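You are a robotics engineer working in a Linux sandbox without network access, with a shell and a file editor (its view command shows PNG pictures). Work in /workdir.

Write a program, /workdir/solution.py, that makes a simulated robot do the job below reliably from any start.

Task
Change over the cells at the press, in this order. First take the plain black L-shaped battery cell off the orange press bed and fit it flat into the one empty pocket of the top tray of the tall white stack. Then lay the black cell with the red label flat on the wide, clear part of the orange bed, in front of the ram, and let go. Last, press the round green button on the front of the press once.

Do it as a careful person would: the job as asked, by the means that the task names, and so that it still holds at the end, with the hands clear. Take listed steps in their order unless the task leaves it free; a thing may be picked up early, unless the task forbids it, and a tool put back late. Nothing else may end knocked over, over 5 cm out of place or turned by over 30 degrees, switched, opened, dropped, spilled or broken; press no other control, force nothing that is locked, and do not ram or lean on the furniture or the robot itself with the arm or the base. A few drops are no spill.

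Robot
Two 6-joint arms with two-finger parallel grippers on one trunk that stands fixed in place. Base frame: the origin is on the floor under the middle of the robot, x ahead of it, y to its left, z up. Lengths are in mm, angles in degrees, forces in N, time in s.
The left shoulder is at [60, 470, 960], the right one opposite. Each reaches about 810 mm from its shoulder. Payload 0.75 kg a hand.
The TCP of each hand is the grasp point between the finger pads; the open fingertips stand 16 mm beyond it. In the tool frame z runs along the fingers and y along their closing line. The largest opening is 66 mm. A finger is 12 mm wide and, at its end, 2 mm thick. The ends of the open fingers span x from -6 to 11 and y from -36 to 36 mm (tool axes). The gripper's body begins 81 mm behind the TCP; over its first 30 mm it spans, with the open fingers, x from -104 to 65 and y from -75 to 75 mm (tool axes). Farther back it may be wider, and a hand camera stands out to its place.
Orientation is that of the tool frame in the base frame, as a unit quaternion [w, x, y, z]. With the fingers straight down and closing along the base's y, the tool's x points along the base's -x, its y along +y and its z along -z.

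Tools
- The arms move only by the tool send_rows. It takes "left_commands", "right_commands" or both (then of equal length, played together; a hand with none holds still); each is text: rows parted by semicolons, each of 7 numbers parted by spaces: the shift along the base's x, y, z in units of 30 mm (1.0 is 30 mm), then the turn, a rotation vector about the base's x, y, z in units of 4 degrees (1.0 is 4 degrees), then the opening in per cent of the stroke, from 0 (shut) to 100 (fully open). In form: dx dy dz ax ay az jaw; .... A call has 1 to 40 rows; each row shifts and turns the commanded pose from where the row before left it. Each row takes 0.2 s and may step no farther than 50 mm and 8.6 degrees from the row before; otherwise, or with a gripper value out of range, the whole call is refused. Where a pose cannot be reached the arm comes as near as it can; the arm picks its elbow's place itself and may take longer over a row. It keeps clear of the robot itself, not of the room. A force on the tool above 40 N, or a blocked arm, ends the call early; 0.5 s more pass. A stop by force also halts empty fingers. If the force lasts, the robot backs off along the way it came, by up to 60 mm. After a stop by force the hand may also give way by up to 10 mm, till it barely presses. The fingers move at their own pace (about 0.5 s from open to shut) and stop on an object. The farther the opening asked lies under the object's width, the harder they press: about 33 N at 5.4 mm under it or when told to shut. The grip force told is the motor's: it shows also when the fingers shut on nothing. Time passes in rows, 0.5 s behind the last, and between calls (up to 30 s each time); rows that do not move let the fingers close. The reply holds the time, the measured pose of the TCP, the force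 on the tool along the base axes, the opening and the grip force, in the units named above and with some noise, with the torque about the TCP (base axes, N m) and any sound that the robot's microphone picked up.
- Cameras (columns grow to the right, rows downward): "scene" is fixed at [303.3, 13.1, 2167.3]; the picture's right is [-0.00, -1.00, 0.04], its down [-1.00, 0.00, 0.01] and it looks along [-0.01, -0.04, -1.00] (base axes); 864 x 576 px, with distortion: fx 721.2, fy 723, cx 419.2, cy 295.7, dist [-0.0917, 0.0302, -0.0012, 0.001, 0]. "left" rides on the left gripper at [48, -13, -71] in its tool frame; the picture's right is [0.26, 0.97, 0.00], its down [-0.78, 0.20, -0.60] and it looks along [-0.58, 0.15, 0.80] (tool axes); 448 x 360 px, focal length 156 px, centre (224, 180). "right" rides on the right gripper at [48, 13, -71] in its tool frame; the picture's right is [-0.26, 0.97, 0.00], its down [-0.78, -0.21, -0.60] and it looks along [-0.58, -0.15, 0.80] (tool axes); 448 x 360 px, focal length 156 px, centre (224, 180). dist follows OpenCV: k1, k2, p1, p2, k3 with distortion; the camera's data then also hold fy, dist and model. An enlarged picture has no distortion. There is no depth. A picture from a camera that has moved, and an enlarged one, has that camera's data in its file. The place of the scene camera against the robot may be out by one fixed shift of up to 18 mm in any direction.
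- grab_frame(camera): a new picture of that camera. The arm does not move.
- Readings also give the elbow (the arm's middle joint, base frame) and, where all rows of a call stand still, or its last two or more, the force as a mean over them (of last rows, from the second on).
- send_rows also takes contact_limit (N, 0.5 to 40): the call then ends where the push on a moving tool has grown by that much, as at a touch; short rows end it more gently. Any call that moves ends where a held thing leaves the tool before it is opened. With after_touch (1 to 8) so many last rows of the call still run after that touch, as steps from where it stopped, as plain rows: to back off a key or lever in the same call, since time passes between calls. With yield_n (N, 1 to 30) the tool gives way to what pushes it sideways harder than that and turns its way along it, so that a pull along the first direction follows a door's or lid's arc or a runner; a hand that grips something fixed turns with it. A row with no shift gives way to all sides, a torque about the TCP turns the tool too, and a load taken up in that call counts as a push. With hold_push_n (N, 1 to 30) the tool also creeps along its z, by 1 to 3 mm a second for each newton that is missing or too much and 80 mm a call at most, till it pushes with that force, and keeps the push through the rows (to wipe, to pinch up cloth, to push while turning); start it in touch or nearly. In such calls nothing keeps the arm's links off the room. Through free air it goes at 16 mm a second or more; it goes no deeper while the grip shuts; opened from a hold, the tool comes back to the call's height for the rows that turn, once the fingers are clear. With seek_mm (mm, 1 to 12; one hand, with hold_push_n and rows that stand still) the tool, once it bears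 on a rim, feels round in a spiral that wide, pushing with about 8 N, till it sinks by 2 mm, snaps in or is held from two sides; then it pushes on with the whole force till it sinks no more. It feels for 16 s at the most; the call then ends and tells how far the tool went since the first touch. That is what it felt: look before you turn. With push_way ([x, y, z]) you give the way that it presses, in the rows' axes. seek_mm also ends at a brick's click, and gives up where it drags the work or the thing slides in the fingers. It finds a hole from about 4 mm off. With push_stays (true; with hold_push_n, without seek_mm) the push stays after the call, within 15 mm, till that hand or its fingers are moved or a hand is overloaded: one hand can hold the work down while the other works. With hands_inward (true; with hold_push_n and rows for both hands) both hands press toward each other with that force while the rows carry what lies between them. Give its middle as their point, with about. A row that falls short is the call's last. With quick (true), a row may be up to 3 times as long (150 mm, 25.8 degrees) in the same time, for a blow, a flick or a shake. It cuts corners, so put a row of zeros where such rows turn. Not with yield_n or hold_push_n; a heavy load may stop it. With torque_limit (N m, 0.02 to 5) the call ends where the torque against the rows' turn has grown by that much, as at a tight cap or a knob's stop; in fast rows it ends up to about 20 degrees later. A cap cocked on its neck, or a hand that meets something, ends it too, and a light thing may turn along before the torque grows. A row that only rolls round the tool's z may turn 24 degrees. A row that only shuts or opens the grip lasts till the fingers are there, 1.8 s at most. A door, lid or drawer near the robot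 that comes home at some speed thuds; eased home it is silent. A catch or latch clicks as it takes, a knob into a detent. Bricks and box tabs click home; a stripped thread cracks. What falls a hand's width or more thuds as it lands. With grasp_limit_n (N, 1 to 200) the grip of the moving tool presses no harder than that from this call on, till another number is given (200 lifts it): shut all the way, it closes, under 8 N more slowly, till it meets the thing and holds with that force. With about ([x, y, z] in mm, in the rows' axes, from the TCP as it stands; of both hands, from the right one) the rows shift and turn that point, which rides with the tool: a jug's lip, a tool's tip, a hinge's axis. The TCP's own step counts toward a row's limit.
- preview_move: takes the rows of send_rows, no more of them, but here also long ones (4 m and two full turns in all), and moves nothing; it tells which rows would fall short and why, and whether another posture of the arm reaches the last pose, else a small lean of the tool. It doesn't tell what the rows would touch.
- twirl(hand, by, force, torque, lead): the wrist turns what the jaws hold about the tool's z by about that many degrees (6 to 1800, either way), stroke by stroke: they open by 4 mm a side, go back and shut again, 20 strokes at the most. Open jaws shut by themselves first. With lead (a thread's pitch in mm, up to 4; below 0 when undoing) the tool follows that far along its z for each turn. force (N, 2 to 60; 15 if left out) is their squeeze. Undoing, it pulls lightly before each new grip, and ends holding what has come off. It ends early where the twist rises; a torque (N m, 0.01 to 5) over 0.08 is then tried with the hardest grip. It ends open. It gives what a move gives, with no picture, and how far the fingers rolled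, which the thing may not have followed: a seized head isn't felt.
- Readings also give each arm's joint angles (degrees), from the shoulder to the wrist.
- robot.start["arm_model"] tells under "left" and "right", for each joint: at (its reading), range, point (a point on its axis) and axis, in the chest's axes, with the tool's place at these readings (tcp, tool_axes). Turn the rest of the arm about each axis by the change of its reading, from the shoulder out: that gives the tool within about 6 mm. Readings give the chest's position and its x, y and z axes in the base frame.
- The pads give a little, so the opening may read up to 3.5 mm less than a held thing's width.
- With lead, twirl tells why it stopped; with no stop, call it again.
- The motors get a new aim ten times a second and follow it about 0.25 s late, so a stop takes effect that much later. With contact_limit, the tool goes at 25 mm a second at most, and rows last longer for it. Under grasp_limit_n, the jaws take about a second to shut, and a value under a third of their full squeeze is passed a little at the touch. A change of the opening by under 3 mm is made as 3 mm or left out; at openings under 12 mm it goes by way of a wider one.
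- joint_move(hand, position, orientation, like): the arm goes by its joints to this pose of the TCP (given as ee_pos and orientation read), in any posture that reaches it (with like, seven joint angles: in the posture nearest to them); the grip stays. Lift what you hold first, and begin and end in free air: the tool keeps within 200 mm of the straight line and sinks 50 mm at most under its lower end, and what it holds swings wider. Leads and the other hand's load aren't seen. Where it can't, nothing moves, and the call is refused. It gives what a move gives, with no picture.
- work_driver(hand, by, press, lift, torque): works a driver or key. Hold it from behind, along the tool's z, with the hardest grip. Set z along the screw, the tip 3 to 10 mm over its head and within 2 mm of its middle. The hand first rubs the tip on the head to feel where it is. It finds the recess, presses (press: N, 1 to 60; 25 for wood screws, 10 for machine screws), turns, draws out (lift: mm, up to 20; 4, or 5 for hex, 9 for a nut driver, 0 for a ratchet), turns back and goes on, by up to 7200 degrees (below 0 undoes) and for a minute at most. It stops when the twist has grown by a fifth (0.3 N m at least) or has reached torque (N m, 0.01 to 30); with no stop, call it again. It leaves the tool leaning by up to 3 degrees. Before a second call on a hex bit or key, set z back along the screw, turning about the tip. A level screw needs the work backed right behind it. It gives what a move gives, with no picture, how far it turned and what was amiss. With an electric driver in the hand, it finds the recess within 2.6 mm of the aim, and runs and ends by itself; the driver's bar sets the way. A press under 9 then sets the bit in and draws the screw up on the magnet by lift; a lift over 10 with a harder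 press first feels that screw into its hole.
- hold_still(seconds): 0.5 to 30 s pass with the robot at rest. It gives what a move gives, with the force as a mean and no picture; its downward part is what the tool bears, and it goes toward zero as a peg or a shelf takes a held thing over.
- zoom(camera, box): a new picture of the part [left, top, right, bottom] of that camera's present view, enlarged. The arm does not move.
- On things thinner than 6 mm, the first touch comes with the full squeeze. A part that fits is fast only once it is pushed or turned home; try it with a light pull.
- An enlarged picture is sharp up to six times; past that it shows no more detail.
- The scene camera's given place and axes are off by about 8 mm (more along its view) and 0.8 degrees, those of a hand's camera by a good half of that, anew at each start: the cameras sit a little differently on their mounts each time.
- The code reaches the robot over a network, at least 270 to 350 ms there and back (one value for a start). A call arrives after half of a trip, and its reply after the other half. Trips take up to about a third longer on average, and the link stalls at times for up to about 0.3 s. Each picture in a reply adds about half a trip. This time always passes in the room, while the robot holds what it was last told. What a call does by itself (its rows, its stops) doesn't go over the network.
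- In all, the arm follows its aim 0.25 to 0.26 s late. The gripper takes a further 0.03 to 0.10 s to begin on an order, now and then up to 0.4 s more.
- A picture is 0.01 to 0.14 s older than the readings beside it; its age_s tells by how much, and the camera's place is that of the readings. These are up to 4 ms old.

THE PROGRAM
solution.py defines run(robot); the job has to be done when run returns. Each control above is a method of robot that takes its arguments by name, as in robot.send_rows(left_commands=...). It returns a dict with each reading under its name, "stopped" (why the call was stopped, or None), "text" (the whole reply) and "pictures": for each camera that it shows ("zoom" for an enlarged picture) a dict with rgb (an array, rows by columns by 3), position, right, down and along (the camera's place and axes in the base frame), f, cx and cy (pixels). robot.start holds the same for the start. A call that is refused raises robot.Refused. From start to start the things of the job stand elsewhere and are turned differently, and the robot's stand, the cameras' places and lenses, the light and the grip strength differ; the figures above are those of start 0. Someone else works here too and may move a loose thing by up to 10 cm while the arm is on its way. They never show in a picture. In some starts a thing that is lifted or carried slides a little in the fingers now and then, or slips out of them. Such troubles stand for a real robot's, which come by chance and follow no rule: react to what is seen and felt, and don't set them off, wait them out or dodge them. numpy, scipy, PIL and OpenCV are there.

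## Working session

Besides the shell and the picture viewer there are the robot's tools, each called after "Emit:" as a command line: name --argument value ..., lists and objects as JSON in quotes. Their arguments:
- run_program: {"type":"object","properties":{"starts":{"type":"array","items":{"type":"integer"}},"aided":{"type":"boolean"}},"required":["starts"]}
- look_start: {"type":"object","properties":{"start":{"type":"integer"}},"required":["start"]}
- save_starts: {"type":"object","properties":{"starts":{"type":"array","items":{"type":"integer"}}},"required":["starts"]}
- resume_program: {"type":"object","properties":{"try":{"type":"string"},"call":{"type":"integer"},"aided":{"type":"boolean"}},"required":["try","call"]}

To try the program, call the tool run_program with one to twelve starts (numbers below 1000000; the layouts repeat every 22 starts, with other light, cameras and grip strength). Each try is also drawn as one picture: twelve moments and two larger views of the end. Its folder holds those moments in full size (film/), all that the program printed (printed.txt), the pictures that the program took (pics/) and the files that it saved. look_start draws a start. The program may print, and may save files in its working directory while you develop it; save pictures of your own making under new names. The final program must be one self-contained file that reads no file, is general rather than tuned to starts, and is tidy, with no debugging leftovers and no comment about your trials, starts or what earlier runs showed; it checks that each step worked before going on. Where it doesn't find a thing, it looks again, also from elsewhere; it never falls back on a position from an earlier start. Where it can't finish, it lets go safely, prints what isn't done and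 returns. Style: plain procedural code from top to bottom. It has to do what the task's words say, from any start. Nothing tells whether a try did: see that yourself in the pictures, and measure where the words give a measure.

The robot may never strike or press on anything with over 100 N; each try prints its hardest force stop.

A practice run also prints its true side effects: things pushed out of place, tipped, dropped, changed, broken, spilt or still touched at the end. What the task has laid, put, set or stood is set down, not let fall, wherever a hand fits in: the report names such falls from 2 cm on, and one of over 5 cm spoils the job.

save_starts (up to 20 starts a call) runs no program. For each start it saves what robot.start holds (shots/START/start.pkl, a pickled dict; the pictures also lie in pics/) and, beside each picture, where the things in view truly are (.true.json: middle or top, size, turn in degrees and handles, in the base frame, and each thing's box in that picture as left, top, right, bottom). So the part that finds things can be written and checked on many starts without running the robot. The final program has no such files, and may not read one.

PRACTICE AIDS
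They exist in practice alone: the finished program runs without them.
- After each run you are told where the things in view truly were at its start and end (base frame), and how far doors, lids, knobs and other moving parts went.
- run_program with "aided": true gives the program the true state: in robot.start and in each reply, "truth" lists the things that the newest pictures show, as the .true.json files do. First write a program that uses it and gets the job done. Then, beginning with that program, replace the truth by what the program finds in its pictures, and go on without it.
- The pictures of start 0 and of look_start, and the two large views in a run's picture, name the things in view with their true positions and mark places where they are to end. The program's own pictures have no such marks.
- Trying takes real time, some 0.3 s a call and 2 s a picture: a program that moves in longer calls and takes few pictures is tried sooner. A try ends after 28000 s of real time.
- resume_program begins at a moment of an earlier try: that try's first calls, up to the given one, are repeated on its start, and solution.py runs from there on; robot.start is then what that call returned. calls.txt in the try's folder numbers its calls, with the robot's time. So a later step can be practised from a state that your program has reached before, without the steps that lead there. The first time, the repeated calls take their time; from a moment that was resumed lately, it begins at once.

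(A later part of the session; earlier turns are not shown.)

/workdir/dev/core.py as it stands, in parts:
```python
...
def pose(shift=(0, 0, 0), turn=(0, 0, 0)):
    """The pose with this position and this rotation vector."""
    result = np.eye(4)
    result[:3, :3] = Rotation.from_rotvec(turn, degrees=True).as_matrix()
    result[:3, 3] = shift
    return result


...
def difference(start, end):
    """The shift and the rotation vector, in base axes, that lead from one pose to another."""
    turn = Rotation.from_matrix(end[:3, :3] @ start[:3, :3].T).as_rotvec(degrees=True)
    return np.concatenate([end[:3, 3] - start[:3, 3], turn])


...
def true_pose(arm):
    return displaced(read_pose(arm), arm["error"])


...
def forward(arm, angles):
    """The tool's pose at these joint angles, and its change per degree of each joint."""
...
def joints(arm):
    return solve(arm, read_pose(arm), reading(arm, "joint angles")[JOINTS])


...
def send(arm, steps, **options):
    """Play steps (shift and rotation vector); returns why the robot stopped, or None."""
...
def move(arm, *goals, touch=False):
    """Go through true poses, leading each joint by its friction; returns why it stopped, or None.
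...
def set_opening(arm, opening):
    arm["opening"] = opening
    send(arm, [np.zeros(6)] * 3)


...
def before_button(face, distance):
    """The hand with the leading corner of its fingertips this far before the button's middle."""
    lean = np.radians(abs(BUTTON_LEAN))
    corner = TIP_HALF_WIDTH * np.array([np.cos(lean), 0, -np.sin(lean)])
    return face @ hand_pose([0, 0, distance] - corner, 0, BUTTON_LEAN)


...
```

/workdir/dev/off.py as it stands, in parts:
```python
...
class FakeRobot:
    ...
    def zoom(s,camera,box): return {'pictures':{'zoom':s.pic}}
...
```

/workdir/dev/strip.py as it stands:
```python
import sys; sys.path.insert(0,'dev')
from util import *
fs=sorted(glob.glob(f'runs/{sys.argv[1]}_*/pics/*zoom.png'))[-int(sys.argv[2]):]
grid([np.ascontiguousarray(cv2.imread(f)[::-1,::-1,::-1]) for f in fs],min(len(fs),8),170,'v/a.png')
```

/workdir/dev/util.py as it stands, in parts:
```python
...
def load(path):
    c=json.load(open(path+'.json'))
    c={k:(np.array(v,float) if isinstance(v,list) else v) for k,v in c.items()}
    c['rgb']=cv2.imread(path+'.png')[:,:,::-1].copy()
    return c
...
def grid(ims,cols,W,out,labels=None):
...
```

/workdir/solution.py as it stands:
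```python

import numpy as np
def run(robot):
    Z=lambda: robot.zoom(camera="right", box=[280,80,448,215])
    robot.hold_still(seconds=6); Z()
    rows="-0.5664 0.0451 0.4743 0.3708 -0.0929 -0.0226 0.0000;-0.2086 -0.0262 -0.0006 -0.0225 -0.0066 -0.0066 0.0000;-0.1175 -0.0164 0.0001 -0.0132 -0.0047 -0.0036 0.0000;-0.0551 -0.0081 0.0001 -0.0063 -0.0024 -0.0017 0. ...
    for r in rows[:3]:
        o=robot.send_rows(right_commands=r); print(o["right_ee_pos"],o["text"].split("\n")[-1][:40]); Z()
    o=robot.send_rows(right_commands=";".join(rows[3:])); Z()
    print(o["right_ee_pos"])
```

Emit:
resume_program --try "019_start11" --call 83

```text
start 11: the program ran to its end; ended at 215 s after 10 calls; force stops 0; side effects: none; picture: runs/024_start11/film.png
truly, at the start (base frame, mm): battery cell middle [415.0, 53.0, 877.0], turned -115.0 degrees; red-flagged battery cell middle [390.0, -290.0, 762.0], turned -90.0 degrees; orange press bed top [425.0, 48.0, 875.0], turned -90.0 degrees; green press button middle [368.0, -60.0, 836.0], slid to -0.0 (shut 0.0, open 3.0); cell tabs middle [436.0, 9.0, 878.0], turned to 18.0 degrees (shut 0.0, open 20.0); cell tabs middle [368.0, 219.0, 863.0], turned to 12.7 degrees (shut 0.0, open 20.0); battery cell middle [330.0, 249.0, 862.0], turned -89.0 degrees; press ram middle [529.0, 0.0, 931.0], slid to 0.0 (shut 0.0, open 10.0); press power switch middle [348.0, -70.0, 789.0], turned to 22.0 degrees (shut -22.0, open 22.0); battery cell middle [528.0, 253.0, 862.0], turned -89.0 degrees; cell tray middle [426.0, 313.0, 861.0], turned -89.0 degrees; cell tray middle [426.0, 313.0, 852.0], turned -89.0 degrees; cell tabs middle [364.0, 343.0, 863.0], turned to 17.4 degrees (shut 0.0, open 20.0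); cell tray middle [426.0, 313.0, 842.0], turned -89.0 degrees; cell tray middle [426.0, 313.0, 833.0], turned -89.0 degrees; cell tray middle [426.0, 313.0, 823.0], turned -89.0 degrees
truly, at the end (base frame, mm): battery cell middle [428.0, 250.0, 862.0], turned -89.0 degrees; top tray middle right pocket top [429.0, 251.0, 860.0], turned -89.0 degrees; red-flagged battery cell middle [426.0, 48.0, 877.0], turned -90.0 degrees; orange press bed top [425.0, 48.0, 875.0], turned -90.0 degrees; green press button middle [368.0, -60.0, 836.0], slid to -0.0 (shut 0.0, open 3.0); press power switch middle [348.0, -70.0, 789.0], turned to 22.0 degrees (shut -22.0, open 22.0); counter reset button middle [371.0, -8.0, 836.0], slid to -0.0 (shut 0.0, open 2.0); cell tabs middle [463.0, 17.0, 876.0], turned to -0.5 degrees (shut 0.0, open 20.0); press ram middle [529.0, 0.0, 931.0], slid to 0.0 (shut 0.0, open 10.0); battery cell middle [327.0, 372.0, 862.0], turned -88.0 degrees; battery cell middle [426.0, 375.0, 862.0], turned -88.0 degrees; cell tabs middle [368.0, 219.0, 863.0], turned to 12.7 degrees (shut 0.0, open 20.0); cell tabs middle [365.0, 343.0, 863.0], turned to 17.4 degrees (shut 0.0, open 20.0); cell tabs middle [464.0, 345.0, 863.0], turned to 17.4 degrees (shut 0.0, open 20.0); battery cell middle [330.0, 249.0, 862.0], turned -88.0 degrees; battery cell middle [525.0, 377.0, 862.0], turned -89.0 degrees
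truly, parts that move: green press button slides from 0 (shut) to 3 (open) mm: -0 at the start, -0 to 3 on the way, -0 at the end; cell tabs turns from 0 (shut) to 20 (open) degrees: 18 at the start, 18 to 18 on the way, 18 at the end; cell tabs turns from 0 (shut) to 20 (open) degrees: 12.7 at the start, 12.7 to 12.7 on the way, 12.7 at the end; press ram slides from 0 (shut) to 10 (open) mm: 0 at the start, 0 to 1 on the way, 0 at the end; press power switch turns from -22 (shut) to 22 (open) degrees: 22 at the start, 22 to 22 on the way, 22 at the end; cell tabs turns from 0 (shut) to 20 (open) degrees: 17.4 at the start, 17.4 to 17.4 on the way, 17.4 at the end; counter reset button slides from 0 (shut) to 2 (open) mm: -0 at the start, -0 to -0 on the way, -0 at the end; cell tabs turns from 0 (shut) to 20 (open) degrees: -0.5 at the start, -0.5 to -0.5 on the way, -0.5 at the end
[344.4, -48.6, 849.9] chest axes: [[1.0, 0.0, 0.0], [0.0, 1.0,
[338.5, -49.4, 850.5] chest axes: [[1.0, 0.0, 0.0], [0.0, 1.0,
[335.6, -50.0, 850.2] chest axes: [[1.0, 0.0, 0.0], [0.0, 1.0,
[333.4, -50.6, 850.0]
```

```bash
cd /workdir; python3 dev/strip.py 024 5
```

```text
(no output)
```

View /workdir/v/a.png

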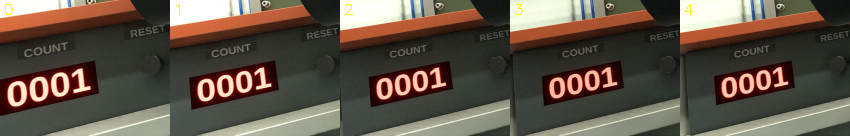

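```bash
cd /workdir; cat > dev/hy.py <<'E'
# ---- development: replays a logged try up to a call, then goes on live
class _Hybrid:
    def __init__(s, r, run, n):
        s.r, s.n, s.k, s.Refused = r, n, 0, r.Refused
        s.start, s.log = _pk.load(open(f'/workdir/runs/{run}/log.pkl', 'rb'))
    def __getattr__(s, name):
        def f(**k):
            s.k += 1
            if s.k <= s.n:
                assert s.log[s.k - 1][0] == name, (s.k, name)
                return s.log[s.k - 1][2]
            return getattr(s.r, name)(**k)
        return f
_run2 = run
def run(robot):
    _run2(_Hybrid(robot, _RUN, _CALL))
E
cat > dev/x5.py <<'E'
def _shot(arm, tag):
    p = arm['robot'].zoom(camera='right', box=[280, 80, 448, 215])['pictures']['zoom']['rgb']
    _SHOTS.append((tag, p))
_SHOTS = []
def _swing(arm, mm):
    a = joints(arm) + arm['lead']; b = a.copy()
    rate = forward(arm, a)[1][0, 0]
    b[0] += mm / rate
    send(arm, [difference(forward(arm, a)[0], forward(arm, b)[0]), np.zeros(6)])
    arm['lead'] = b - joints(arm)
_old_face_button = face_button
def face_button(arm, face):
    face = _old_face_button(arm, face)
    rng = np.random.default_rng(1)
    set_opening(arm, 0)
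    for variant in _VARIANTS:
        for k in range(_N):
            f = face @ pose([*(rng.uniform(-2, 2, 2) * (k > 0)), 0])
            if k or variant != _VARIANTS[0]:
                move(arm, before_button(f, 35)); move(arm, before_button(f, 12))
            move(arm, before_button(f, -6), touch=True)
            if variant == 'now': move(arm, before_button(f, 20))
            if variant == 'swing': _swing(arm, -14); move(arm, before_button(f, 20))
            if variant == 'slow': move(arm, true_pose(arm)); move(arm, before_button(f, 6)); move(arm, before_button(f, 20))
            _shot(arm, variant + str(k))
    _pk.dump(_SHOTS, open('shots.pkl', 'wb'))
    raise SystemExit
E
cat > dev/strip2.py <<'E'
import sys; sys.path.insert(0,'dev')
from util import *
S=sum([pickle.load(open(glob.glob(f'runs/{r}_*/shots.pkl')[0],'rb')) for r in sys.argv[1:]],[])
def crop(p):
    p=p[::-1,::-1]; m=(p[...,0]>200)&(p[...,0]>p[...,2].astype(int)+5)&(p[...,0]<p[...,1].astype(int)*3)
    m[:90]=0
    y,x=np.nonzero(m); cy,cx=int(np.median(y)),int(np.median(x))
    q=np.pad(p,((150,150),(150,150),(0,0)))
    return np.ascontiguousarray(q[cy+150-90:cy+150+50,cx+150-110:cx+150+130])
grid([crop(p) for t,p in S],12,100,'v/a.png',[t for t,p in S])
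E
cp runs/019_start11/solution.py solution.py; echo "_RUN,_CALL,_N,_VARIANTS='019_start11',81,12,['now','swing','slow']" >> solution.py; cat dev/x5.py dev/hy.py | sed 's/raise SystemExit/return None/' >> solution.py
```

```text
(no output)
```

Emit:
resume_program --try "019_start11" --call 81

```text
start 11: the program ran to its end; ended at 598 s after 218 calls; force stops 0; side effects: none; picture: runs/025_start11/film.png
truly, at the start (base frame, mm): battery cell middle [415.0, 53.0, 877.0], turned -115.0 degrees; red-flagged battery cell middle [390.0, -290.0, 762.0], turned -90.0 degrees; orange press bed top [425.0, 48.0, 875.0], turned -90.0 degrees; green press button middle [368.0, -60.0, 836.0], slid to -0.0 (shut 0.0, open 3.0); cell tabs middle [436.0, 9.0, 878.0], turned to 18.0 degrees (shut 0.0, open 20.0); cell tabs middle [368.0, 219.0, 863.0], turned to 12.7 degrees (shut 0.0, open 20.0); battery cell middle [330.0, 249.0, 862.0], turned -89.0 degrees; press ram middle [529.0, 0.0, 931.0], slid to 0.0 (shut 0.0, open 10.0); press power switch middle [348.0, -70.0, 789.0], turned to 22.0 degrees (shut -22.0, open 22.0); battery cell middle [528.0, 253.0, 862.0], turned -89.0 degrees; cell tray middle [426.0, 313.0, 861.0], turned -89.0 degrees; cell tray middle [426.0, 313.0, 852.0], turned -89.0 degrees; cell tabs middle [364.0, 343.0, 863.0], turned to 17.4 degrees (shut 0.0, open 20.0); cell tray middle [426.0, 313.0, 842.0], turned -89.0 degrees; cell tray middle [426.0, 313.0, 833.0], turned -89.0 degrees; cell tray middle [426.0, 313.0, 823.0], turned -89.0 degrees
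truly, at the end (base frame, mm): battery cell middle [428.0, 250.0, 862.0], turned -89.0 degrees; top tray middle right pocket top [429.0, 251.0, 860.0], turned -89.0 degrees; red-flagged battery cell middle [426.0, 48.0, 877.0], turned -90.0 degrees; orange press bed top [425.0, 48.0, 875.0], turned -90.0 degrees; green press button middle [368.0, -60.0, 836.0], slid to -0.0 (shut 0.0, open 3.0); battery cell middle [327.0, 372.0, 862.0], turned -88.0 degrees; battery cell middle [426.0, 375.0, 862.0], turned -88.0 degrees; cell tabs middle [365.0, 343.0, 863.0], turned to 17.4 degrees (shut 0.0, open 20.0); cell tabs middle [464.0, 345.0, 863.0], turned to 17.4 degrees (shut 0.0, open 20.0); battery cell middle [525.0, 377.0, 862.0], turned -89.0 degrees; cell tray middle [427.0, 313.0, 861.0], turned -89.0 degrees; cell tray middle [426.0, 313.0, 852.0], turned -89.0 degrees; cell tray middle [426.0, 313.0, 842.0], turned -89.0 degrees; cell tray middle [426.0, 313.0, 833.0], turned -89.0 degrees; cell tray middle [426.0, 313.0, 823.0], turned -89.0 degrees; cell tray middle [426.0, 313.0, 814.0], turned -89.0 degrees
truly, parts that move: green press button slides from 0 (shut) to 3 (open) mm: -0 at the start, -0 to 3 on the way, -0 at the end; cell tabs turns from 0 (shut) to 20 (open) degrees: 18 at the start, 18 to 18 on the way, 18 at the end; cell tabs turns from 0 (shut) to 20 (open) degrees: 12.7 at the start, 12.7 to 12.7 on the way, 12.7 at the end; press ram slides from 0 (shut) to 10 (open) mm: 0 at the start, 0 to 10 on the way, 0 at the end; press power switch turns from -22 (shut) to 22 (open) degrees: 22 at the start, 22 to 22 on the way, 22 at the end; cell tabs turns from 0 (shut) to 20 (open) degrees: 17.4 at the start, 17.4 to 17.4 on the way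, 17.4 at the end; cell tabs turns from 0 (shut) to 20 (open) degrees: 17.4 at the start, 17.4 to 17.4 on the way, 17.4 at the end; cell tabs turns from 0 (shut) to 20 (open) degrees: 18 at the start, 18 to 18 on the way, 18 at the end
Not done: the press did not answer to the green button.
```

```bash
cd /workdir; python3 dev/strip2.py 025; grep -c SOUND runs/025_start11/trace.txt; grep SOUND runs/025_start11/trace.txt | awk '{printf "%s:%d ",$2,NF-3}'
```

```text
50
83:1 88:1 93:2 98:2 103:1 108:1 113:1 118:2 123:1 128:2 133:1 138:2 143:2 149:2 150:1 155:1 156:1 161:1 162:1 167:2 168:1 173:1 174:1 179:2 185:1 186:1 191:2 192:1 197:1 198:1 203:2 204:1 209:1 210:1 215:2 216:1 222:2 229:2 230:1 236:1 237:1 243:1 250:1 257:1 264:1 271:1 272:1 278:1 285:2 292:2 
```

View /workdir/v/a.png

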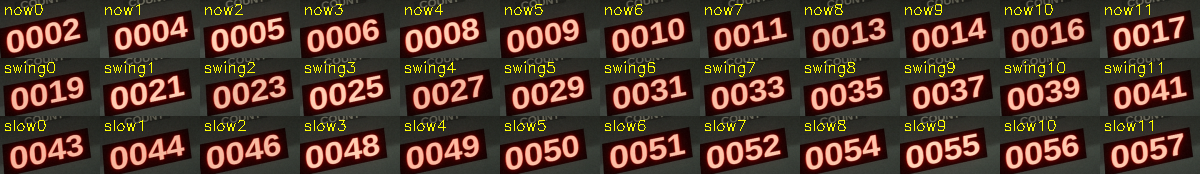

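```bash
cd /workdir; python3 - <<'E'
s=open('dev/x5.py').read()
s=s.replace('''            move(arm, before_button(f, -6), touch=True)
''','''            if variant.startswith('creep'): _PACE[0] = 1.2
            move(arm, before_button(f, -6), touch=True)
            _PACE[0] = 48
            if variant == 'creep':
                _PACE[0] = 1.2; move(arm, before_button(f, 5)); _PACE[0] = 48; move(arm, before_button(f, 20))
            if variant == 'out':
                _PACE[0] = 0.6; move(arm, before_button(f, 5)); _PACE[0] = 48; move(arm, before_button(f, 20))
            if variant == 'fast':
                global EASING
                old, EASING = EASING, (1.0,); move(arm, before_button(f, 17)); EASING = old
''')
s+='''
_PACE = [48]
_old_send = send
def send(arm, steps, **k):
    out = []
    for c in steps:
        n = int(norm(c[:3]) / _PACE[0]) + 1
        out += [c / n] * n
    return _old_send(arm, out, **k)
'''
s=s.replace('raise SystemExit','return None')
open('dev/x5.py','w').write(s)
E
cp runs/019_start11/solution.py solution.py; echo "_RUN,_CALL,_N,_VARIANTS='019_start11',81,12,['creep','out','fast']" >> solution.py; cat dev/x5.py dev/hy.py >> solution.py
```

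```text
(no output)
```

Emit:
resume_program --try "019_start11" --call 81

```text
start 11: the program ran to its end; ended at 724 s after 207 calls; force stops 0; side effects: none; picture: runs/026_start11/film.png
truly, at the start (base frame, mm): battery cell middle [415.0, 53.0, 877.0], turned -115.0 degrees; red-flagged battery cell middle [390.0, -290.0, 762.0], turned -90.0 degrees; orange press bed top [425.0, 48.0, 875.0], turned -90.0 degrees; green press button middle [368.0, -60.0, 836.0], slid to -0.0 (shut 0.0, open 3.0); cell tabs middle [436.0, 9.0, 878.0], turned to 18.0 degrees (shut 0.0, open 20.0); cell tabs middle [368.0, 219.0, 863.0], turned to 12.7 degrees (shut 0.0, open 20.0); battery cell middle [330.0, 249.0, 862.0], turned -89.0 degrees; press ram middle [529.0, 0.0, 931.0], slid to 0.0 (shut 0.0, open 10.0); press power switch middle [348.0, -70.0, 789.0], turned to 22.0 degrees (shut -22.0, open 22.0); battery cell middle [528.0, 253.0, 862.0], turned -89.0 degrees; cell tray middle [426.0, 313.0, 861.0], turned -89.0 degrees; cell tray middle [426.0, 313.0, 852.0], turned -89.0 degrees; cell tabs middle [364.0, 343.0, 863.0], turned to 17.4 degrees (shut 0.0, open 20.0); cell tray middle [426.0, 313.0, 842.0], turned -89.0 degrees; cell tray middle [426.0, 313.0, 833.0], turned -89.0 degrees; cell tray middle [426.0, 313.0, 823.0], turned -89.0 degrees
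truly, at the end (base frame, mm): battery cell middle [428.0, 250.0, 862.0], turned -89.0 degrees; top tray middle right pocket top [429.0, 251.0, 860.0], turned -89.0 degrees; red-flagged battery cell middle [426.0, 48.0, 877.0], turned -90.0 degrees; orange press bed top [425.0, 48.0, 875.0], turned -90.0 degrees; green press button middle [368.0, -60.0, 836.0], slid to -0.0 (shut 0.0, open 3.0); battery cell middle [327.0, 372.0, 862.0], turned -88.0 degrees; battery cell middle [426.0, 375.0, 862.0], turned -88.0 degrees; cell tabs middle [365.0, 343.0, 863.0], turned to 17.4 degrees (shut 0.0, open 20.0); cell tabs middle [464.0, 345.0, 863.0], turned to 17.4 degrees (shut 0.0, open 20.0); battery cell middle [525.0, 377.0, 862.0], turned -89.0 degrees; cell tray middle [427.0, 313.0, 861.0], turned -89.0 degrees; cell tray middle [426.0, 313.0, 852.0], turned -89.0 degrees; cell tray middle [426.0, 313.0, 842.0], turned -89.0 degrees; cell tray middle [426.0, 313.0, 833.0], turned -89.0 degrees; cell tray middle [426.0, 313.0, 823.0], turned -89.0 degrees; cell tray middle [426.0, 313.0, 814.0], turned -89.0 degrees
truly, parts that move: green press button slides from 0 (shut) to 3 (open) mm: -0 at the start, -0 to 3 on the way, -0 at the end; cell tabs turns from 0 (shut) to 20 (open) degrees: 18 at the start, 18 to 18 on the way, 18 at the end; cell tabs turns from 0 (shut) to 20 (open) degrees: 12.7 at the start, 12.7 to 12.7 on the way, 12.7 at the end; press ram slides from 0 (shut) to 10 (open) mm: 0 at the start, 0 to 4 on the way, 0 at the end; press power switch turns from -22 (shut) to 22 (open) degrees: 22 at the start, 22 to 22 on the way, 22 at the end; cell tabs turns from 0 (shut) to 20 (open) degrees: 17.4 at the start, 17.4 to 17.4 on the way,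 17.4 at the end; counter reset button slides from 0 (shut) to 2 (open) mm: -0 at the start, -0 to -0 on the way, -0 at the end; cell tabs turns from 0 (shut) to 20 (open) degrees: -0.5 at the start, -0.5 to -0.5 on the way, -0.5 at the end
Not done: the press did not answer to the green button.
```

```bash
cd /workdir; python3 dev/strip2.py 026; grep SOUND runs/026_start11/trace.txt | awk '{printf "%s:%d ",$2,NF-3}'; grep "move" runs/026_start11/trace.txt | sed -n '45,52p' | cut -c1-150
```

```text
83:2 89:1 95:1 101:1 107:2 113:1 119:2 125:1 131:1 137:2 143:2 149:1 155:2 161:1 167:1 173:1 179:1 185:1 191:2 197:1 203:2 209:1 216:1 222:2 228:1 233:2 238:2 243:2 248:1 253:1 258:2 263:2 268:2 273:2 278:1 283:1  89 move@227 rT [349.7 -33.5 843.8 0. -50.6 -0. ] miss [-5.2 1. -0.9 -0. 0.2 0. ] w 0.0 e99 F [-11. -15. 7.]
 90 move@232 r [338.7 -33.5 843.8 0. -50.6 -0. ] miss [-1.5 -0.3 -2.7 -0.2 0.4 0.1] w 0.0 e100 F [ 6. 15. -10.]
 91 move@234 r [323.7 -33.5 843.8 0. -50.6 -0. ] miss [ 0.6 -0.3 0.2 0.1 0.1 0.1] w 0.0 e101 F [ 5. 14. -10.]
 93 move@237 r [308.7 -35.6 844.5 0. -50.6 -0. ] miss [-0.2 -0.6 0.1 -0.2 -0.3 0.2] w 0.0 e102 F [ 5. 14. -9.]
 94 move@239 r [331.7 -35.6 844.5 0. -50.6 -0. ] miss [ 0.4 -0.6 1.2 0.3 0.1 -0.6] w 0.0 e100 F [ -4. -13. 6.]
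 95 move@244 rT [349.7 -35.6 844.5 0. -50.6 -0. ] miss [-5.2 2.3 -0.4 0.3 0.1 0.3] w 0.0 e99 F [-11. -15. 7.]
 96 move@249 r [338.7 -35.6 844.5 0. -50.6 -0. ] miss [-1.1 -0.1 -1.2 -0.3 0. 0.2] w 0.0 e100 F [ 4. 8. -8.]
 97 move@251 r [323.7 -35.6 844.5 0. -50.6 -0. ] miss [ 0.3 0.5 -1.1 0. -0.2 0.1] w 0.0 e101 F [ 5. 14. -10.]
```

View /workdir/v/a.png

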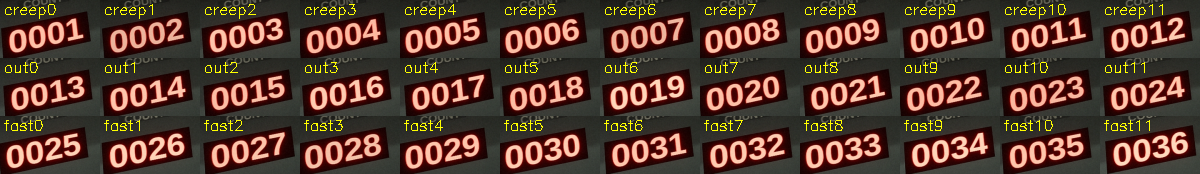

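```bash
cd /workdir; ls; ls src dev; wc -l src/*.py; cat dev/build.py
```

```text
dev
pics
runs
shots
solution.py
src
src_013
start0
v
dev:
R.npy
base.py
build.py
core.py
grid.py
hy.py
mont.py
mountL.npy
off.py
pocket.pkl
replay.py
sh.npy
strip.py
strip2.py
sub.py
sum.py
summ.py
t1.py
t10.py
t11.py
t12.py
t13.py
t14.py
t15.py
t16.py
t17.py
t18.py
t19.py
t2.py
t20.py
t21.py
t22.py
t23.py
t24.py
t3.py
t4.py
t5.py
t6.py
t7.py
t8.py
t9.py
trayfits.pkl
util.py
vis0.py
wrap.py
x1.py
x2.py
x3.py
x4.py
x5.py

src:
10_head.py
20_arm.py
30_vis.py
40_find.py
50_do.py
60_button.py
70_run.py
  123 src/10_head.py
  199 src/20_arm.py
  199 src/30_vis.py
  167 src/40_find.py
  164 src/50_do.py
   87 src/60_button.py
   42 src/70_run.py
  981 total
import glob,sys
src=''.join(open(f).read() for f in sorted(glob.glob('/workdir/src/*.py')))
src=src.rstrip('\n')+'\n'
open('/workdir/dev/core.py','w').write(src)
extra=''.join('\n\n'+open(f).read() for f in sys.argv[1:])
open('/workdir/solution.py','w').write(src+extra)
```

```bash
cd /workdir; cat src/10_head.py src/20_arm.py src/30_vis.py
```

```text
"""Cell changeover at the press.

The left hand moves the plain cell from the press bed into the empty tray pocket, the right
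hand lays the red-label cell on the bed and then presses the green button once.

The scene camera finds the things roughly. The arms' readings are some degrees off, so each
hand then measures its own place by fitting known outlines in its camera's pictures.
Poses are 4 x 4 matrices; lengths are in mm and angles in degrees.
"""
import cv2
import numpy as np
from numpy.linalg import inv, norm
from scipy.optimize import least_squares
from scipy.spatial.transform import Rotation

# Heights of the surfaces that a cell can lie on, and the area in which things are sought.
LEVEL = {"bed": 875.0, "tray": 860.0, "bench": 760.0}
WORK_MIDDLE = [420.0, 0.0]
WORK_REACH = 520.0

# A cell, seen from above in its own frame: x along the long arm, the tabs toward +y.
CELL = np.array([[10.4, 28.7], [10.4, 5.6], [-49, 5.6], [-49, -30.5], [49, -30.5], [49, 28.7]])
CELL_RIMS = (1.9, 3.5)
CELL_HULL = np.array([[x, y, z] for x, y in [(-49, -31), (49, -31), (49, 44), (11, 44), (-49, 6)]
                      for z in (0, 5)])
LABEL = np.array([[x, y, 4] for x in range(-28, -1, 2) for y in range(-19, -6, 2)])
BARE_FACE = LABEL + [42, 0, 0]
GRIP_POINT = np.array([0.0, -12.5, 1.5])
GRIP_WIDTH = 36.0

# The tray's pockets about its middle, turned like the cells in them.
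POCKETS = np.array([[x, y, 0.0] for x in (-62, 62) for y in (-99, 0, 99)])
STACK_BOX = ([-132, -165, -100], [132, 165, 7])

# The press, in a frame on the middle of its bed's top, x toward the ram.
BED = np.array([[-68, -117], [68, -117], [68, 117], [-68, 117], [-68, -117]])
BED_THICK = 10.0
CLEAR_SPOT = np.array([0.0, 48.0, 0.0])
CLEAR_REACH = 62.0
PRESS_BOXES = [([74, -123, -115], [170, 123, 131]), ([96, -30, 131], [170, 60, 190]),
               ([-46, -57, 0], [68, -19, 15]), ([-68, -117, -65], [74, 117, 0]),
               ([-77, -130, -115], [74, 130, -63])]

# The green button on the press. In its own frame x points up and z out of its face;
# the stroke counter is given in that frame, and so is the lean of the hand that presses it.
BUTTON = np.array([-61.0, -60.0, -39.0])
BUTTON_RADIUS = 10.9
COUNTER = ([-14, 72, -6], [14, 134, -6])
BUTTON_LEAN = -28

# The hand, in its tool frame. Finger points are for the +y finger with the jaws shut.
STROKE = 66.0
TIP = np.array([3.0, 0.0, 16.0])
TIP_HALF_WIDTH = 4.9
FINGER_EDGES = [([8.2, 2.8, 14.5], [12.3, 11.8, -6], [1, 1, 0], 14),
                ([5.9, 0, 16], [0.1, 0, 16], [0, -1, 1], 8),
                ([-2.6, 0.15, 14], [-12.7, 2.95, -14], [-1, -1, 0], 14)]
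FINGER_HULL = np.array([[7.9, 0, 16], [7.9, 2.1, 16], [-1.9, 0, 16], [-1.9, 2.1, 16], [16, 0, -27],
                        [18, 34, -32], [-18, 0, -27], [-18, 30, -27], [22, 36, -62], [22, 0, -62],
                        [-24, 0, -62], [-24, 36, -62]])
HAND_BOXES = [([-24, -75, -100], [24, 75, -81]), ([-104, -23, -128], [-60, 23, -83]),
              ([38, -27, -95], [66, 27, -68]), ([-22, -69, -81], [22, 69, -30]),
              ([-35, -35, -200], [35, 35, -100])]
HAND_POINTS = np.array([[x, y, z] for a, b in HAND_BOXES for x in np.linspace(a[0], b[0], 3)
                        for y in np.linspace(a[1], b[1], 7) for z in np.linspace(a[2], b[2], 3)])

# The arm: which of the seven readings are joints, how far each joint's command has to lead
# it before it moves, and the least bend of the elbow at which the arm still steers well.
JOINTS = [0, 1, 3, 4, 5, 6]
FRICTION_LEAD = np.array([0.17, 1.05, 0.42, 0.1, 0.18, 0.1])
LEAST_ELBOW = 36.0
EASING = (0.45, 0.75, 0.92, 1.0)

# How high over a surface the hand travels and takes its last wide look.
HOVER = 35.0


# ---------------------------------------------------------------- poses

def pose(shift=(0, 0, 0), turn=(0, 0, 0)):
    """The pose with this position and this rotation vector."""
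    result = np.eye(4)
    result[:3, :3] = Rotation.from_rotvec(turn, degrees=True).as_matrix()
    result[:3, 3] = shift
    return result


def apply(frame, points):
    return np.asarray(points, float) @ frame[:3, :3].T + frame[:3, 3]


def difference(start, end):
    """The shift and the rotation vector, in base axes, that lead from one pose to another."""
    turn = Rotation.from_matrix(end[:3, :3] @ start[:3, :3].T).as_rotvec(degrees=True)
    return np.concatenate([end[:3, 3] - start[:3, 3], turn])


def displaced(frame, change):
    """The pose shifted and turned about its own origin, in base axes."""
    result = pose(frame[:3, 3] + change[:3], change[3:])
    result[:3, :3] = result[:3, :3] @ frame[:3, :3]
    return result


def raised(frame, height):
    return pose([0, 0, height]) @ frame


def yawed(frame, angle):
    return displaced(frame, [0, 0, 0, 0, 0, angle])


def heading(frame):
    """How far a pose is turned about the vertical, told by its y axis."""
    return np.degrees(np.arctan2(-frame[0, 1], frame[1, 1]))


def hand_pose(tip, yaw, lean=0.0):
    """Fingers down with their tips at a point. At yaw 0 the camera is on the robot's side;
    a positive lean tips the hand about its closing line toward the camera's side."""
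    return pose(tip, [0, 0, yaw]) @ pose(turn=[0, 180 - lean, 0]) @ pose(-TIP)


# ---------------------------------------------------------------- arms

def make_arm(robot, hand, obstacles):
    """All that is known of one arm. 'error' leads from its read pose to its true one."""
    start = robot.start
    model = start["arm_model"][hand]
    chest = np.eye(4)
    chest[:3, :3] = np.transpose(start["chest axes"])
    chest[:3, 3] = start["chest position"]
    axes = np.array(model["axis"])[JOINTS] @ chest[:3, :3].T
    arm = {"robot": robot, "hand": hand, "reply": start, "side": 1 if hand == "left" else -1,
           "axes": axes / norm(axes, axis=1, keepdims=True),
           "pivots": apply(chest, np.array(model["point"])[JOINTS]),
           "zero": np.array(model["at"])[JOINTS], "range": np.array(model["range"])[JOINTS],
           "lead": np.zeros(6), "error": np.zeros(6), "opening": STROKE, "calibrated": False,
           "obstacles": obstacles, "sounds": ""}
    arm["home"] = read_pose(arm)
    arm["mount"] = inv(arm["home"]) @ camera_pose(start["pictures"][hand])
    return arm


def reading(arm, name):
    return np.array(arm["reply"][f"{arm['hand']}_{name}"], float)


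def read_pose(arm):
    result = pose(reading(arm, "ee_pos"))
    result[:3, :3] = Rotation.from_quat(np.roll(reading(arm, "orientation"), -1)).as_matrix()
    return result


def true_pose(arm):
    return displaced(read_pose(arm), arm["error"])


def bearing(arm, point):
    """The direction in which a point lies from the arm's shoulder."""
    return np.degrees(np.arctan2(point[1] - arm["pivots"][0, 1], point[0] - arm["pivots"][0, 0]))


def forward(arm, angles):
    """The tool's pose at these joint angles, and its change per degree of each joint."""
    turns = Rotation.from_rotvec(arm["axes"] * (angles - arm["zero"])[:, None], degrees=True)
    frame, axes, pivots = np.eye(4), [], []
    for axis, pivot, turn in zip(arm["axes"], arm["pivots"], turns.as_matrix()):
        axes.append(frame[:3, :3] @ axis)
        pivots.append(apply(frame, pivot))
        joint = np.eye(4)
        joint[:3, :3], joint[:3, 3] = turn, pivot - turn @ pivot
        frame = frame @ joint
    frame = frame @ arm["home"]
    sweep = np.radians(np.cross(axes, frame[:3, 3] - pivots))
    return frame, np.hstack([sweep, axes]).T


def solve(arm, goal, angles):
    """Joint angles, near the given ones, that bring the read pose as near the goal as can be."""
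    low, high = arm["range"].T + [[3], [-3]]
    low[2], low[5], high[5] = LEAST_ELBOW - 15, -np.inf, np.inf
    for _ in range(15):
        frame, rates = forward(arm, angles)
        change = np.linalg.lstsq(rates, difference(frame, goal), rcond=1e-4)[0]
        last, angles = angles, np.clip(angles + change / max(1, abs(change).max() / 30), low, high)
        if abs(angles - last).max() < 0.02:
            break
    return angles


def joints(arm):
    return solve(arm, read_pose(arm), reading(arm, "joint angles")[JOINTS])


def posture(arm, goal):
    """The joint angles for a true pose, elbow up and with the wrist's roll within a half turn."""
    goal = displaced(goal, -arm["error"])
    waist = -arm["side"] * bearing(arm, goal[:3, 3])
    angles = solve(arm, goal, np.array([waist, 20, 80, 0, 80, waist + arm["side"] * heading(goal)]))
    angles[5] = (angles[5] + 180) % 360 - 180
    return angles


def within_reach(arm, goal):
    """The pose, drawn toward the shoulder as far as the arm's length demands."""
    way = (arm["pivots"][0] - goal[:3, 3]) * [1, 1, 0]
    for _ in range(25):
        if posture(arm, goal)[2] >= LEAST_ELBOW:
            break
        goal = pose(8 * way / norm(way)) @ goal
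    return goal


def trace(arm, goals):
    """The joint angles along straight lines through true poses. The hand turns about the
    vertical, so that what it holds stays level, and the way round that the wrist allows."""
    here, path = read_pose(arm), [joints(arm)]
    for goal in goals:
        end = displaced(goal, -arm["error"])
        travel = posture(arm, goal) - path[-1]
        yaw = heading(end) - heading(here)
        yaw += 360 * round((arm["side"] * (travel[5] - travel[0]) - yaw) / 360)
        change = difference(here, yawed(end, -yaw))
        count = int(max(norm(change[:3]) / 25, (norm(change[3:]) + abs(yaw)) / 7)) + 1
        for part in np.arange(1, count + 1) / count:
            path.append(solve(arm, yawed(displaced(here, part * change), part * yaw), path[-1]))
        here = end
    return path


def send(arm, steps, **options):
    """Play steps (shift and rotation vector); returns why the robot stopped, or None."""
    rows = []
    for change in steps:
        count = int(max(norm(change[:3]) / 48, norm(change[3:]) / 8.4)) + 1
        numbers = [*change[:3] / count / 30, *change[3:] / count / 4, 100 * arm["opening"] / STROKE]
        rows += [" ".join(f"{number:.4f}" for number in numbers)] * count
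    for first in range(0, len(rows), 40):
        options[arm["hand"] + "_commands"] = ";".join(rows[first:first + 40])
        try:
            arm["reply"] = arm["robot"].send_rows(**options)
        except arm["robot"].Refused as refusal:
            return f"refused: {refusal}"
        arm["sounds"] += " ".join(line for line in arm["reply"]["text"].split("\n") if "heard" in line)
        if arm["reply"]["stopped"]:
            return arm["reply"]["stopped"]
    return None


def move(arm, *goals, touch=False):
    """Go through true poses, leading each joint by its friction; returns why it stopped, or None.
    With 'touch' the last pose may lie behind a surface, on which the hand then rests."""
    path, lead = trace(arm, goals), arm["lead"]
    path[-1:] = [path[-2] + part * (path[-1] - path[-2]) for part in EASING]
    aims = [forward(arm, path[0] + lead)[0]]
    for last, angles in zip(path, path[1:]):
        lead = np.clip(lead + 20 * (angles - last), -FRICTION_LEAD, FRICTION_LEAD)
        aims.append(forward(arm, angles + lead)[0])
    stopped = send(arm, [difference(*pair) for pair in zip(aims, aims[1:])] + [np.zeros(6)] * 2)
    reached = joints(arm)
    arm["lead"] = lead + path[-1] - reached
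    if stopped:
        arm["lead"] = np.zeros(6)
    elif not touch:
        stuck = np.clip(arm["lead"], -FRICTION_LEAD, FRICTION_LEAD)
        arm["lead"] = np.where(abs(reached - path[0]) > 0.3, lead, stuck)
    return stopped


def clearance(arm, tool):
    """The least distance between the hand's body and the obstacles found so far."""
    least = np.inf
    for frame, low, high in arm["obstacles"]:
        points = apply(inv(frame) @ tool, HAND_POINTS)
        gap = np.maximum(low - points, points - high)
        least = min(least, (norm(np.maximum(gap, 0), axis=1) + np.minimum(gap.max(1), 0)).min())
    return least


def strain(arm, angles):
    """0 for an easy posture; it grows near obstacles and near the limits of the joints."""
    tool = displaced(forward(arm, angles)[0], arm["error"])
    return (max(0, 12 - clearance(arm, tool)) ** 2 / 4 + max(0, LEAST_ELBOW + 8 - angles[2]) ** 2 / 8
            + max(0, abs(angles[5]) - 155) ** 2 / 8)


def travel(arm, goal):
    """Go up, across and down to a pose, turning at the end of the way that has more room."""
    here, best = true_pose(arm), None
    for rise in (0, 40, 80):
        top = max(here[2, 3], goal[2, 3]) + rise
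        start, end = raised(here, top - here[2, 3]), raised(goal, top - goal[2, 3])
        for place, turn in ((end, start), (start, end)):
            corner = turn.copy()
            corner[:3, 3] = place[:3, 3]
            goals = [within_reach(arm, point) for point in (start, corner, end)] + [goal]
            cost = max(strain(arm, angles) for angles in trace(arm, goals)) + rise / 20
            if best is None or cost < best[0]:
                best = cost, goals
        if best[0] < rise / 20 + 2:
            break
    return move(arm, *best[1])


def set_opening(arm, opening):
    arm["opening"] = opening
    send(arm, [np.zeros(6)] * 3)


def holding(arm):
    return arm["opening"] < GRIP_WIDTH and abs(reading(arm, "grip_width") - GRIP_WIDTH + 1.5) < 5


def park(arm):
    """Lift the hand and take it out to its side, clear of the work and of the scene camera's view."""
    here, rest = true_pose(arm), hand_pose([330, 540 * arm["side"], 1060], 0)
    if norm(here[:3, 3] - rest[:3, 3]) > 60:
        lifted = within_reach(arm, raised(here, max(0, 1000 - here[2, 3])))
        move(arm, lifted, pose(rest[:3, 3] - lifted[:3, 3]) @ lifted, rest)


# ---------------------------------------------------------------- pictures

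def camera_pose(picture):
    result = pose(picture["position"])
    axes = np.transpose([picture["right"], picture["down"], picture["along"]])
    result[:3, :3] = Rotation.from_matrix(axes).as_matrix()
    return result


def pixels(picture, points):
    """Where points, given in the camera's frame, show in the picture."""
    middle = np.array([picture["cx"], picture["cy"]]) - 0.5
    return points[..., :2] / np.maximum(points[..., 2:], 1.0) * picture["f"] + middle


def sample(image, places, outside=None):
    places = np.clip(places, -1e4, 1e4).astype(np.float32)
    border = cv2.BORDER_REPLICATE if outside is None else cv2.BORDER_CONSTANT
    return cv2.remap(image, places[..., 0], places[..., 1], cv2.INTER_LINEAR,
                     borderMode=border, borderValue=outside or 0)


def take(robot, camera, points=None):
    """A picture without distortion, enlarged round points given in the camera's frame.
    Its 'eye' is the camera's pose and its 'clear' marks the pixels that are not hidden."""
    whole = robot.start["pictures"][camera]
    size = np.array(whole["rgb"].shape[1::-1])
    corner, span = np.zeros(2), size
    if points is not None:
        places = np.clip(pixels(whole, points), 0, size)
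        low, high = places.min(0), places.max(0)
        span = size * np.clip(((high - low) / size).max(), 0.2, 1)
        corner = np.clip((low + high - span) / 2, 0, size - span)
    box = [int(round(edge)) for edge in (*corner, *(corner + span))]
    picture = dict(robot.zoom(camera=camera, box=box)["pictures"]["zoom"])
    picture["eye"] = camera_pose(picture)
    picture["clear"] = np.ones(picture["rgb"].shape[:2], np.float32)
    return picture


def hide(picture, points, margin):
    """Leave out the part of a picture that a body covers, given by its corners in the room."""
    corners = pixels(picture, apply(inv(picture["eye"]), points)).clip(-2e4, 2e4).astype(np.int32)
    picture["clear"] = picture["clear"].copy()
    hull = cv2.convexHull(corners)
    cv2.fillConvexPoly(picture["clear"], hull, 0)
    cv2.polylines(picture["clear"], [hull], True, 0, int(2 * picture["f"] * np.radians(margin)) + 1)


def look_down(robot):
    """The scene camera's picture of the work area."""
    area = [[WORK_MIDDLE[0] + x, WORK_MIDDLE[1] + y, LEVEL["bench"]]
            for x in (-WORK_REACH / 2, WORK_REACH / 2) for y in (-WORK_REACH, WORK_REACH)]
    return take(robot, "scene", apply(inv(camera_pose(robot.start["pictures"]["scene"])), area))


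def look(arm):
    """A picture of the hand's camera, with the fingers left out."""
    picture, tool = take(arm["robot"], arm["hand"]), true_pose(arm)
    picture["eye"] = tool @ arm["mount"]
    finger = FINGER_HULL + [0, reading(arm, "grip_width") / 2, 0]
    for side in (-1, 1):
        hide(picture, apply(tool, finger * [1, side, 1]), 1.3 if arm["calibrated"] else 4.5)
    return picture


def contrast(picture, ground):
    """An image in which that ground is bright and a black thing on it is dark."""
    red, green, blue = cv2.split(picture["rgb"].astype(np.float32))
    if ground == "bed":
        return red - blue
    if ground in ("bench", "button"):
        return 3 * np.maximum(green - (red + blue) / 2, -12)
    return 100 * np.log((red + green + blue) / 3 + 10)


def unlikeness(picture, cell):
    """An image that is dark where the picture has the colour of this cell, whatever lies round it."""
    rgb = picture["rgb"].astype(np.float32)
    face = sample(rgb, pixels(picture, apply(inv(picture["eye"]) @ cell, BARE_FACE))[None])[0]
    return norm(rgb - np.median(face, axis=0), axis=2)


def ground_map(picture, ground):
    """+1 where the picture shows that ground's colour, -1 where it shows something else."""
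    red, green, blue = cv2.split(cv2.GaussianBlur(picture["rgb"].astype(np.float32), (0, 0), 1))
    white = np.minimum(np.minimum(red, green), blue)
    greenness = (green - np.maximum(red, blue)) / (green + 10)
    shares = {"bed": ((red - blue) / (red + 20) - 0.28) / 0.08,
              "tray": (white / np.percentile(white, 97) - 0.52) / 0.08,
              "bench": (greenness - 0.03) / 0.05, "button": (greenness - 0.3) / 0.08}
    shares["any"] = np.max([shares["bed"], shares["tray"], shares["bench"]], axis=0)
    return np.clip(shares[ground], -1, 1) * picture["clear"]


def search(picture, ground, shapes, place, reach, turn):
    """Match flat shapes in the plane of 'place', within a reach and a turn of it. Each shape
    is an outline with what is expected inside and round it: the ground (+) or not (-).
    Returns the best pose and its score, which is 1 for a whole and perfect match."""
    grain = 2.0 if reach < 150 else 3.0
    half = int((max(norm(shape[0], axis=1).max() for shape in shapes) + 12) / grain)
    cells = int(reach / grain)
    x, y = np.meshgrid(*[np.arange(-cells - half, cells + half + 1) * grain] * 2)
    places = pixels(picture, apply(inv(picture["eye"]) @ place, np.dstack([x, y, 0 * x])))
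    view = sample(ground_map(picture, ground), places, outside=0.0)
    pattern = np.zeros((2 * half + 1,) * 2, np.float32)
    for corners, inside, around in shapes:
        inner = np.zeros(pattern.shape, np.uint8)
        cv2.fillPoly(inner, [np.round((corners / grain + half) * 16).astype(np.int32)], 1, shift=4)
        ring = (cv2.distanceTransform(1 - inner, cv2.DIST_L2, 3) * grain <= 10) & (inner == 0)
        pattern += (inside * (inner / inner.sum()) + around * ring / ring.sum()) / 2 / len(shapes)

    def match(yaw):
        turned = cv2.warpAffine(pattern, cv2.getRotationMatrix2D((half, half), -yaw, 1), pattern.shape)
        scores = cv2.matchTemplate(view, turned, cv2.TM_CCORR)
        row, column = np.unravel_index(scores.argmax(), scores.shape)
        return float(scores.max()), (column - cells) * grain, (row - cells) * grain, yaw

    rough = max(match(float(yaw)) for yaw in range(-turn, turn + 1, 5))
    score, x, y, yaw = max(match(rough[3] + step) for step in range(-2, 3))
    return place @ pose([x, y, 0], [0, 0, yaw]), score


def outline(shape, low, high, offsets=((0, 0, 0),)):
    """Edge points of slabs: their lower and upper rim, the way along them and the way outward."""
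    points, ways = [], []
    for start, end in zip(shape, shape[1:]):
        length = norm(end - start)
        for along in np.arange(3.5, length - 3, 2.5):
            points.append([*(start + (end - start) * along / length), 0])
            ways.append([*(end - start) / length, 0])
    points = np.vstack([np.add(points, offset) for offset in offsets])
    ways = np.tile(ways, (len(offsets), 1))
    return points + [0, 0, low], points + [0, 0, high], ways, np.cross(ways, [0, 0, 1])


def finger_edges(opening):
    points, ways, outward = [], [], []
    for mirror in ([1, -1, 1], [1, 1, 1]):
        for start, end, out, count in FINGER_EDGES:
            points += list((np.linspace(start, end, count) + [0, opening / 2, 0]) * mirror)
            ways += [np.subtract(end, start) * mirror / norm(np.subtract(end, start))] * count
            outward += [np.multiply(out, mirror)] * count
    return np.array(points), np.array(points), np.array(ways), np.array(outward)


def find_steps(image, places, normals, reach):
    """The strongest rise of the image along each normal: how far off it lies, and its height."""
    offsets = np.arange(-reach - 1.5, reach + 1.6, 0.5)
    lines = places[:, None] + offsets[:, None] * normals[:, None]
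    sideways = (normals[:, ::-1] * [1, -1])[:, None]
    profile = np.mean([sample(image, lines + k * sideways) for k in (-2, -1, 0, 1, 2)], axis=0)
    rise = profile[:, 4:] - profile[:, :-4]
    peak = rise[:, 1:-1].argmax(axis=1) + 1
    before, top, after = (rise[np.arange(len(rise)), peak + k] for k in (-1, 0, 1))
    fine = np.clip((before - after) / np.minimum(before - 2 * top + after, -1e-6), -2, 2) / 4
    return offsets[2:-2][peak] + fine, top * (top >= np.maximum(before, after))


def fit(picture, image, edges, guess, doubt):
    """Refine a thing's pose so that its edges lie on rises of the image. 'doubt' tells how far
    the guess may be off along and about the thing's axes. Returns the pose, the share of the
    visible edge points that agree with it, and their number."""
    low, high, ways, outward = edges
    start, doubt = inv(picture["eye"]) @ guess, np.array(doubt, float)
    change = np.zeros(6)
    for reach in (doubt[:3].max() + 2) * np.array([1, 0.7, 0.45, 0.3, 0.15, 0, 0]):
        frame = start @ pose(change[:3], change[3:])
        facing = np.sum((inv(frame)[:3, 3] - high) * outward, axis=1) > 0
        points = np.where(facing[:, None], low, high)
        places = pixels(picture, apply(frame, points))
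        seen = sample(picture["clear"], places[None], outside=0.0)[0] > 0.99
        seen &= apply(frame, points)[:, 2] > 20
        if seen.sum() < 15:
            return guess, 0.0, 0
        points, places = points[seen], places[seen]
        normals = (pixels(picture, apply(frame, points + ways[seen])) - places)[:, ::-1] * [1, -1]
        away = pixels(picture, apply(frame, points + outward[seen])) - places
        normals *= (np.sign(np.sum(normals * away, axis=1)) / norm(normals, axis=1))[:, None]
        scale = picture["f"] / np.median(apply(frame, points)[:, 2])
        span = max(2.5, reach * scale)
        offsets, heights = find_steps(image, places, normals, round(span))
        strong = heights > max(8, 0.25 * np.percentile(heights, 70))
        found = places + offsets[:, None] * normals
        noise = max(0.35, 0.15 * scale, (span - 2.5) / 4)

        def misses(trial):
            moved = pixels(picture, apply(start @ pose(trial[:3], trial[3:]), points))
            return np.sum((moved - found) * normals, axis=1)

        def cost(trial):
            gaps = misses(trial)[strong] / noise
            return np.concatenate([np.sign(gaps) * np.sqrt(np.log1p(gaps ** 2)) / 2, trial / doubt])

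        change = least_squares(cost, change, x_scale=doubt, max_nfev=15).x
    agree = strong & (abs(misses(change)) < max(1.0, 0.5 * scale))
    return guess @ pose(change[:3], change[3:]), agree.mean(), int(agree.sum())
```

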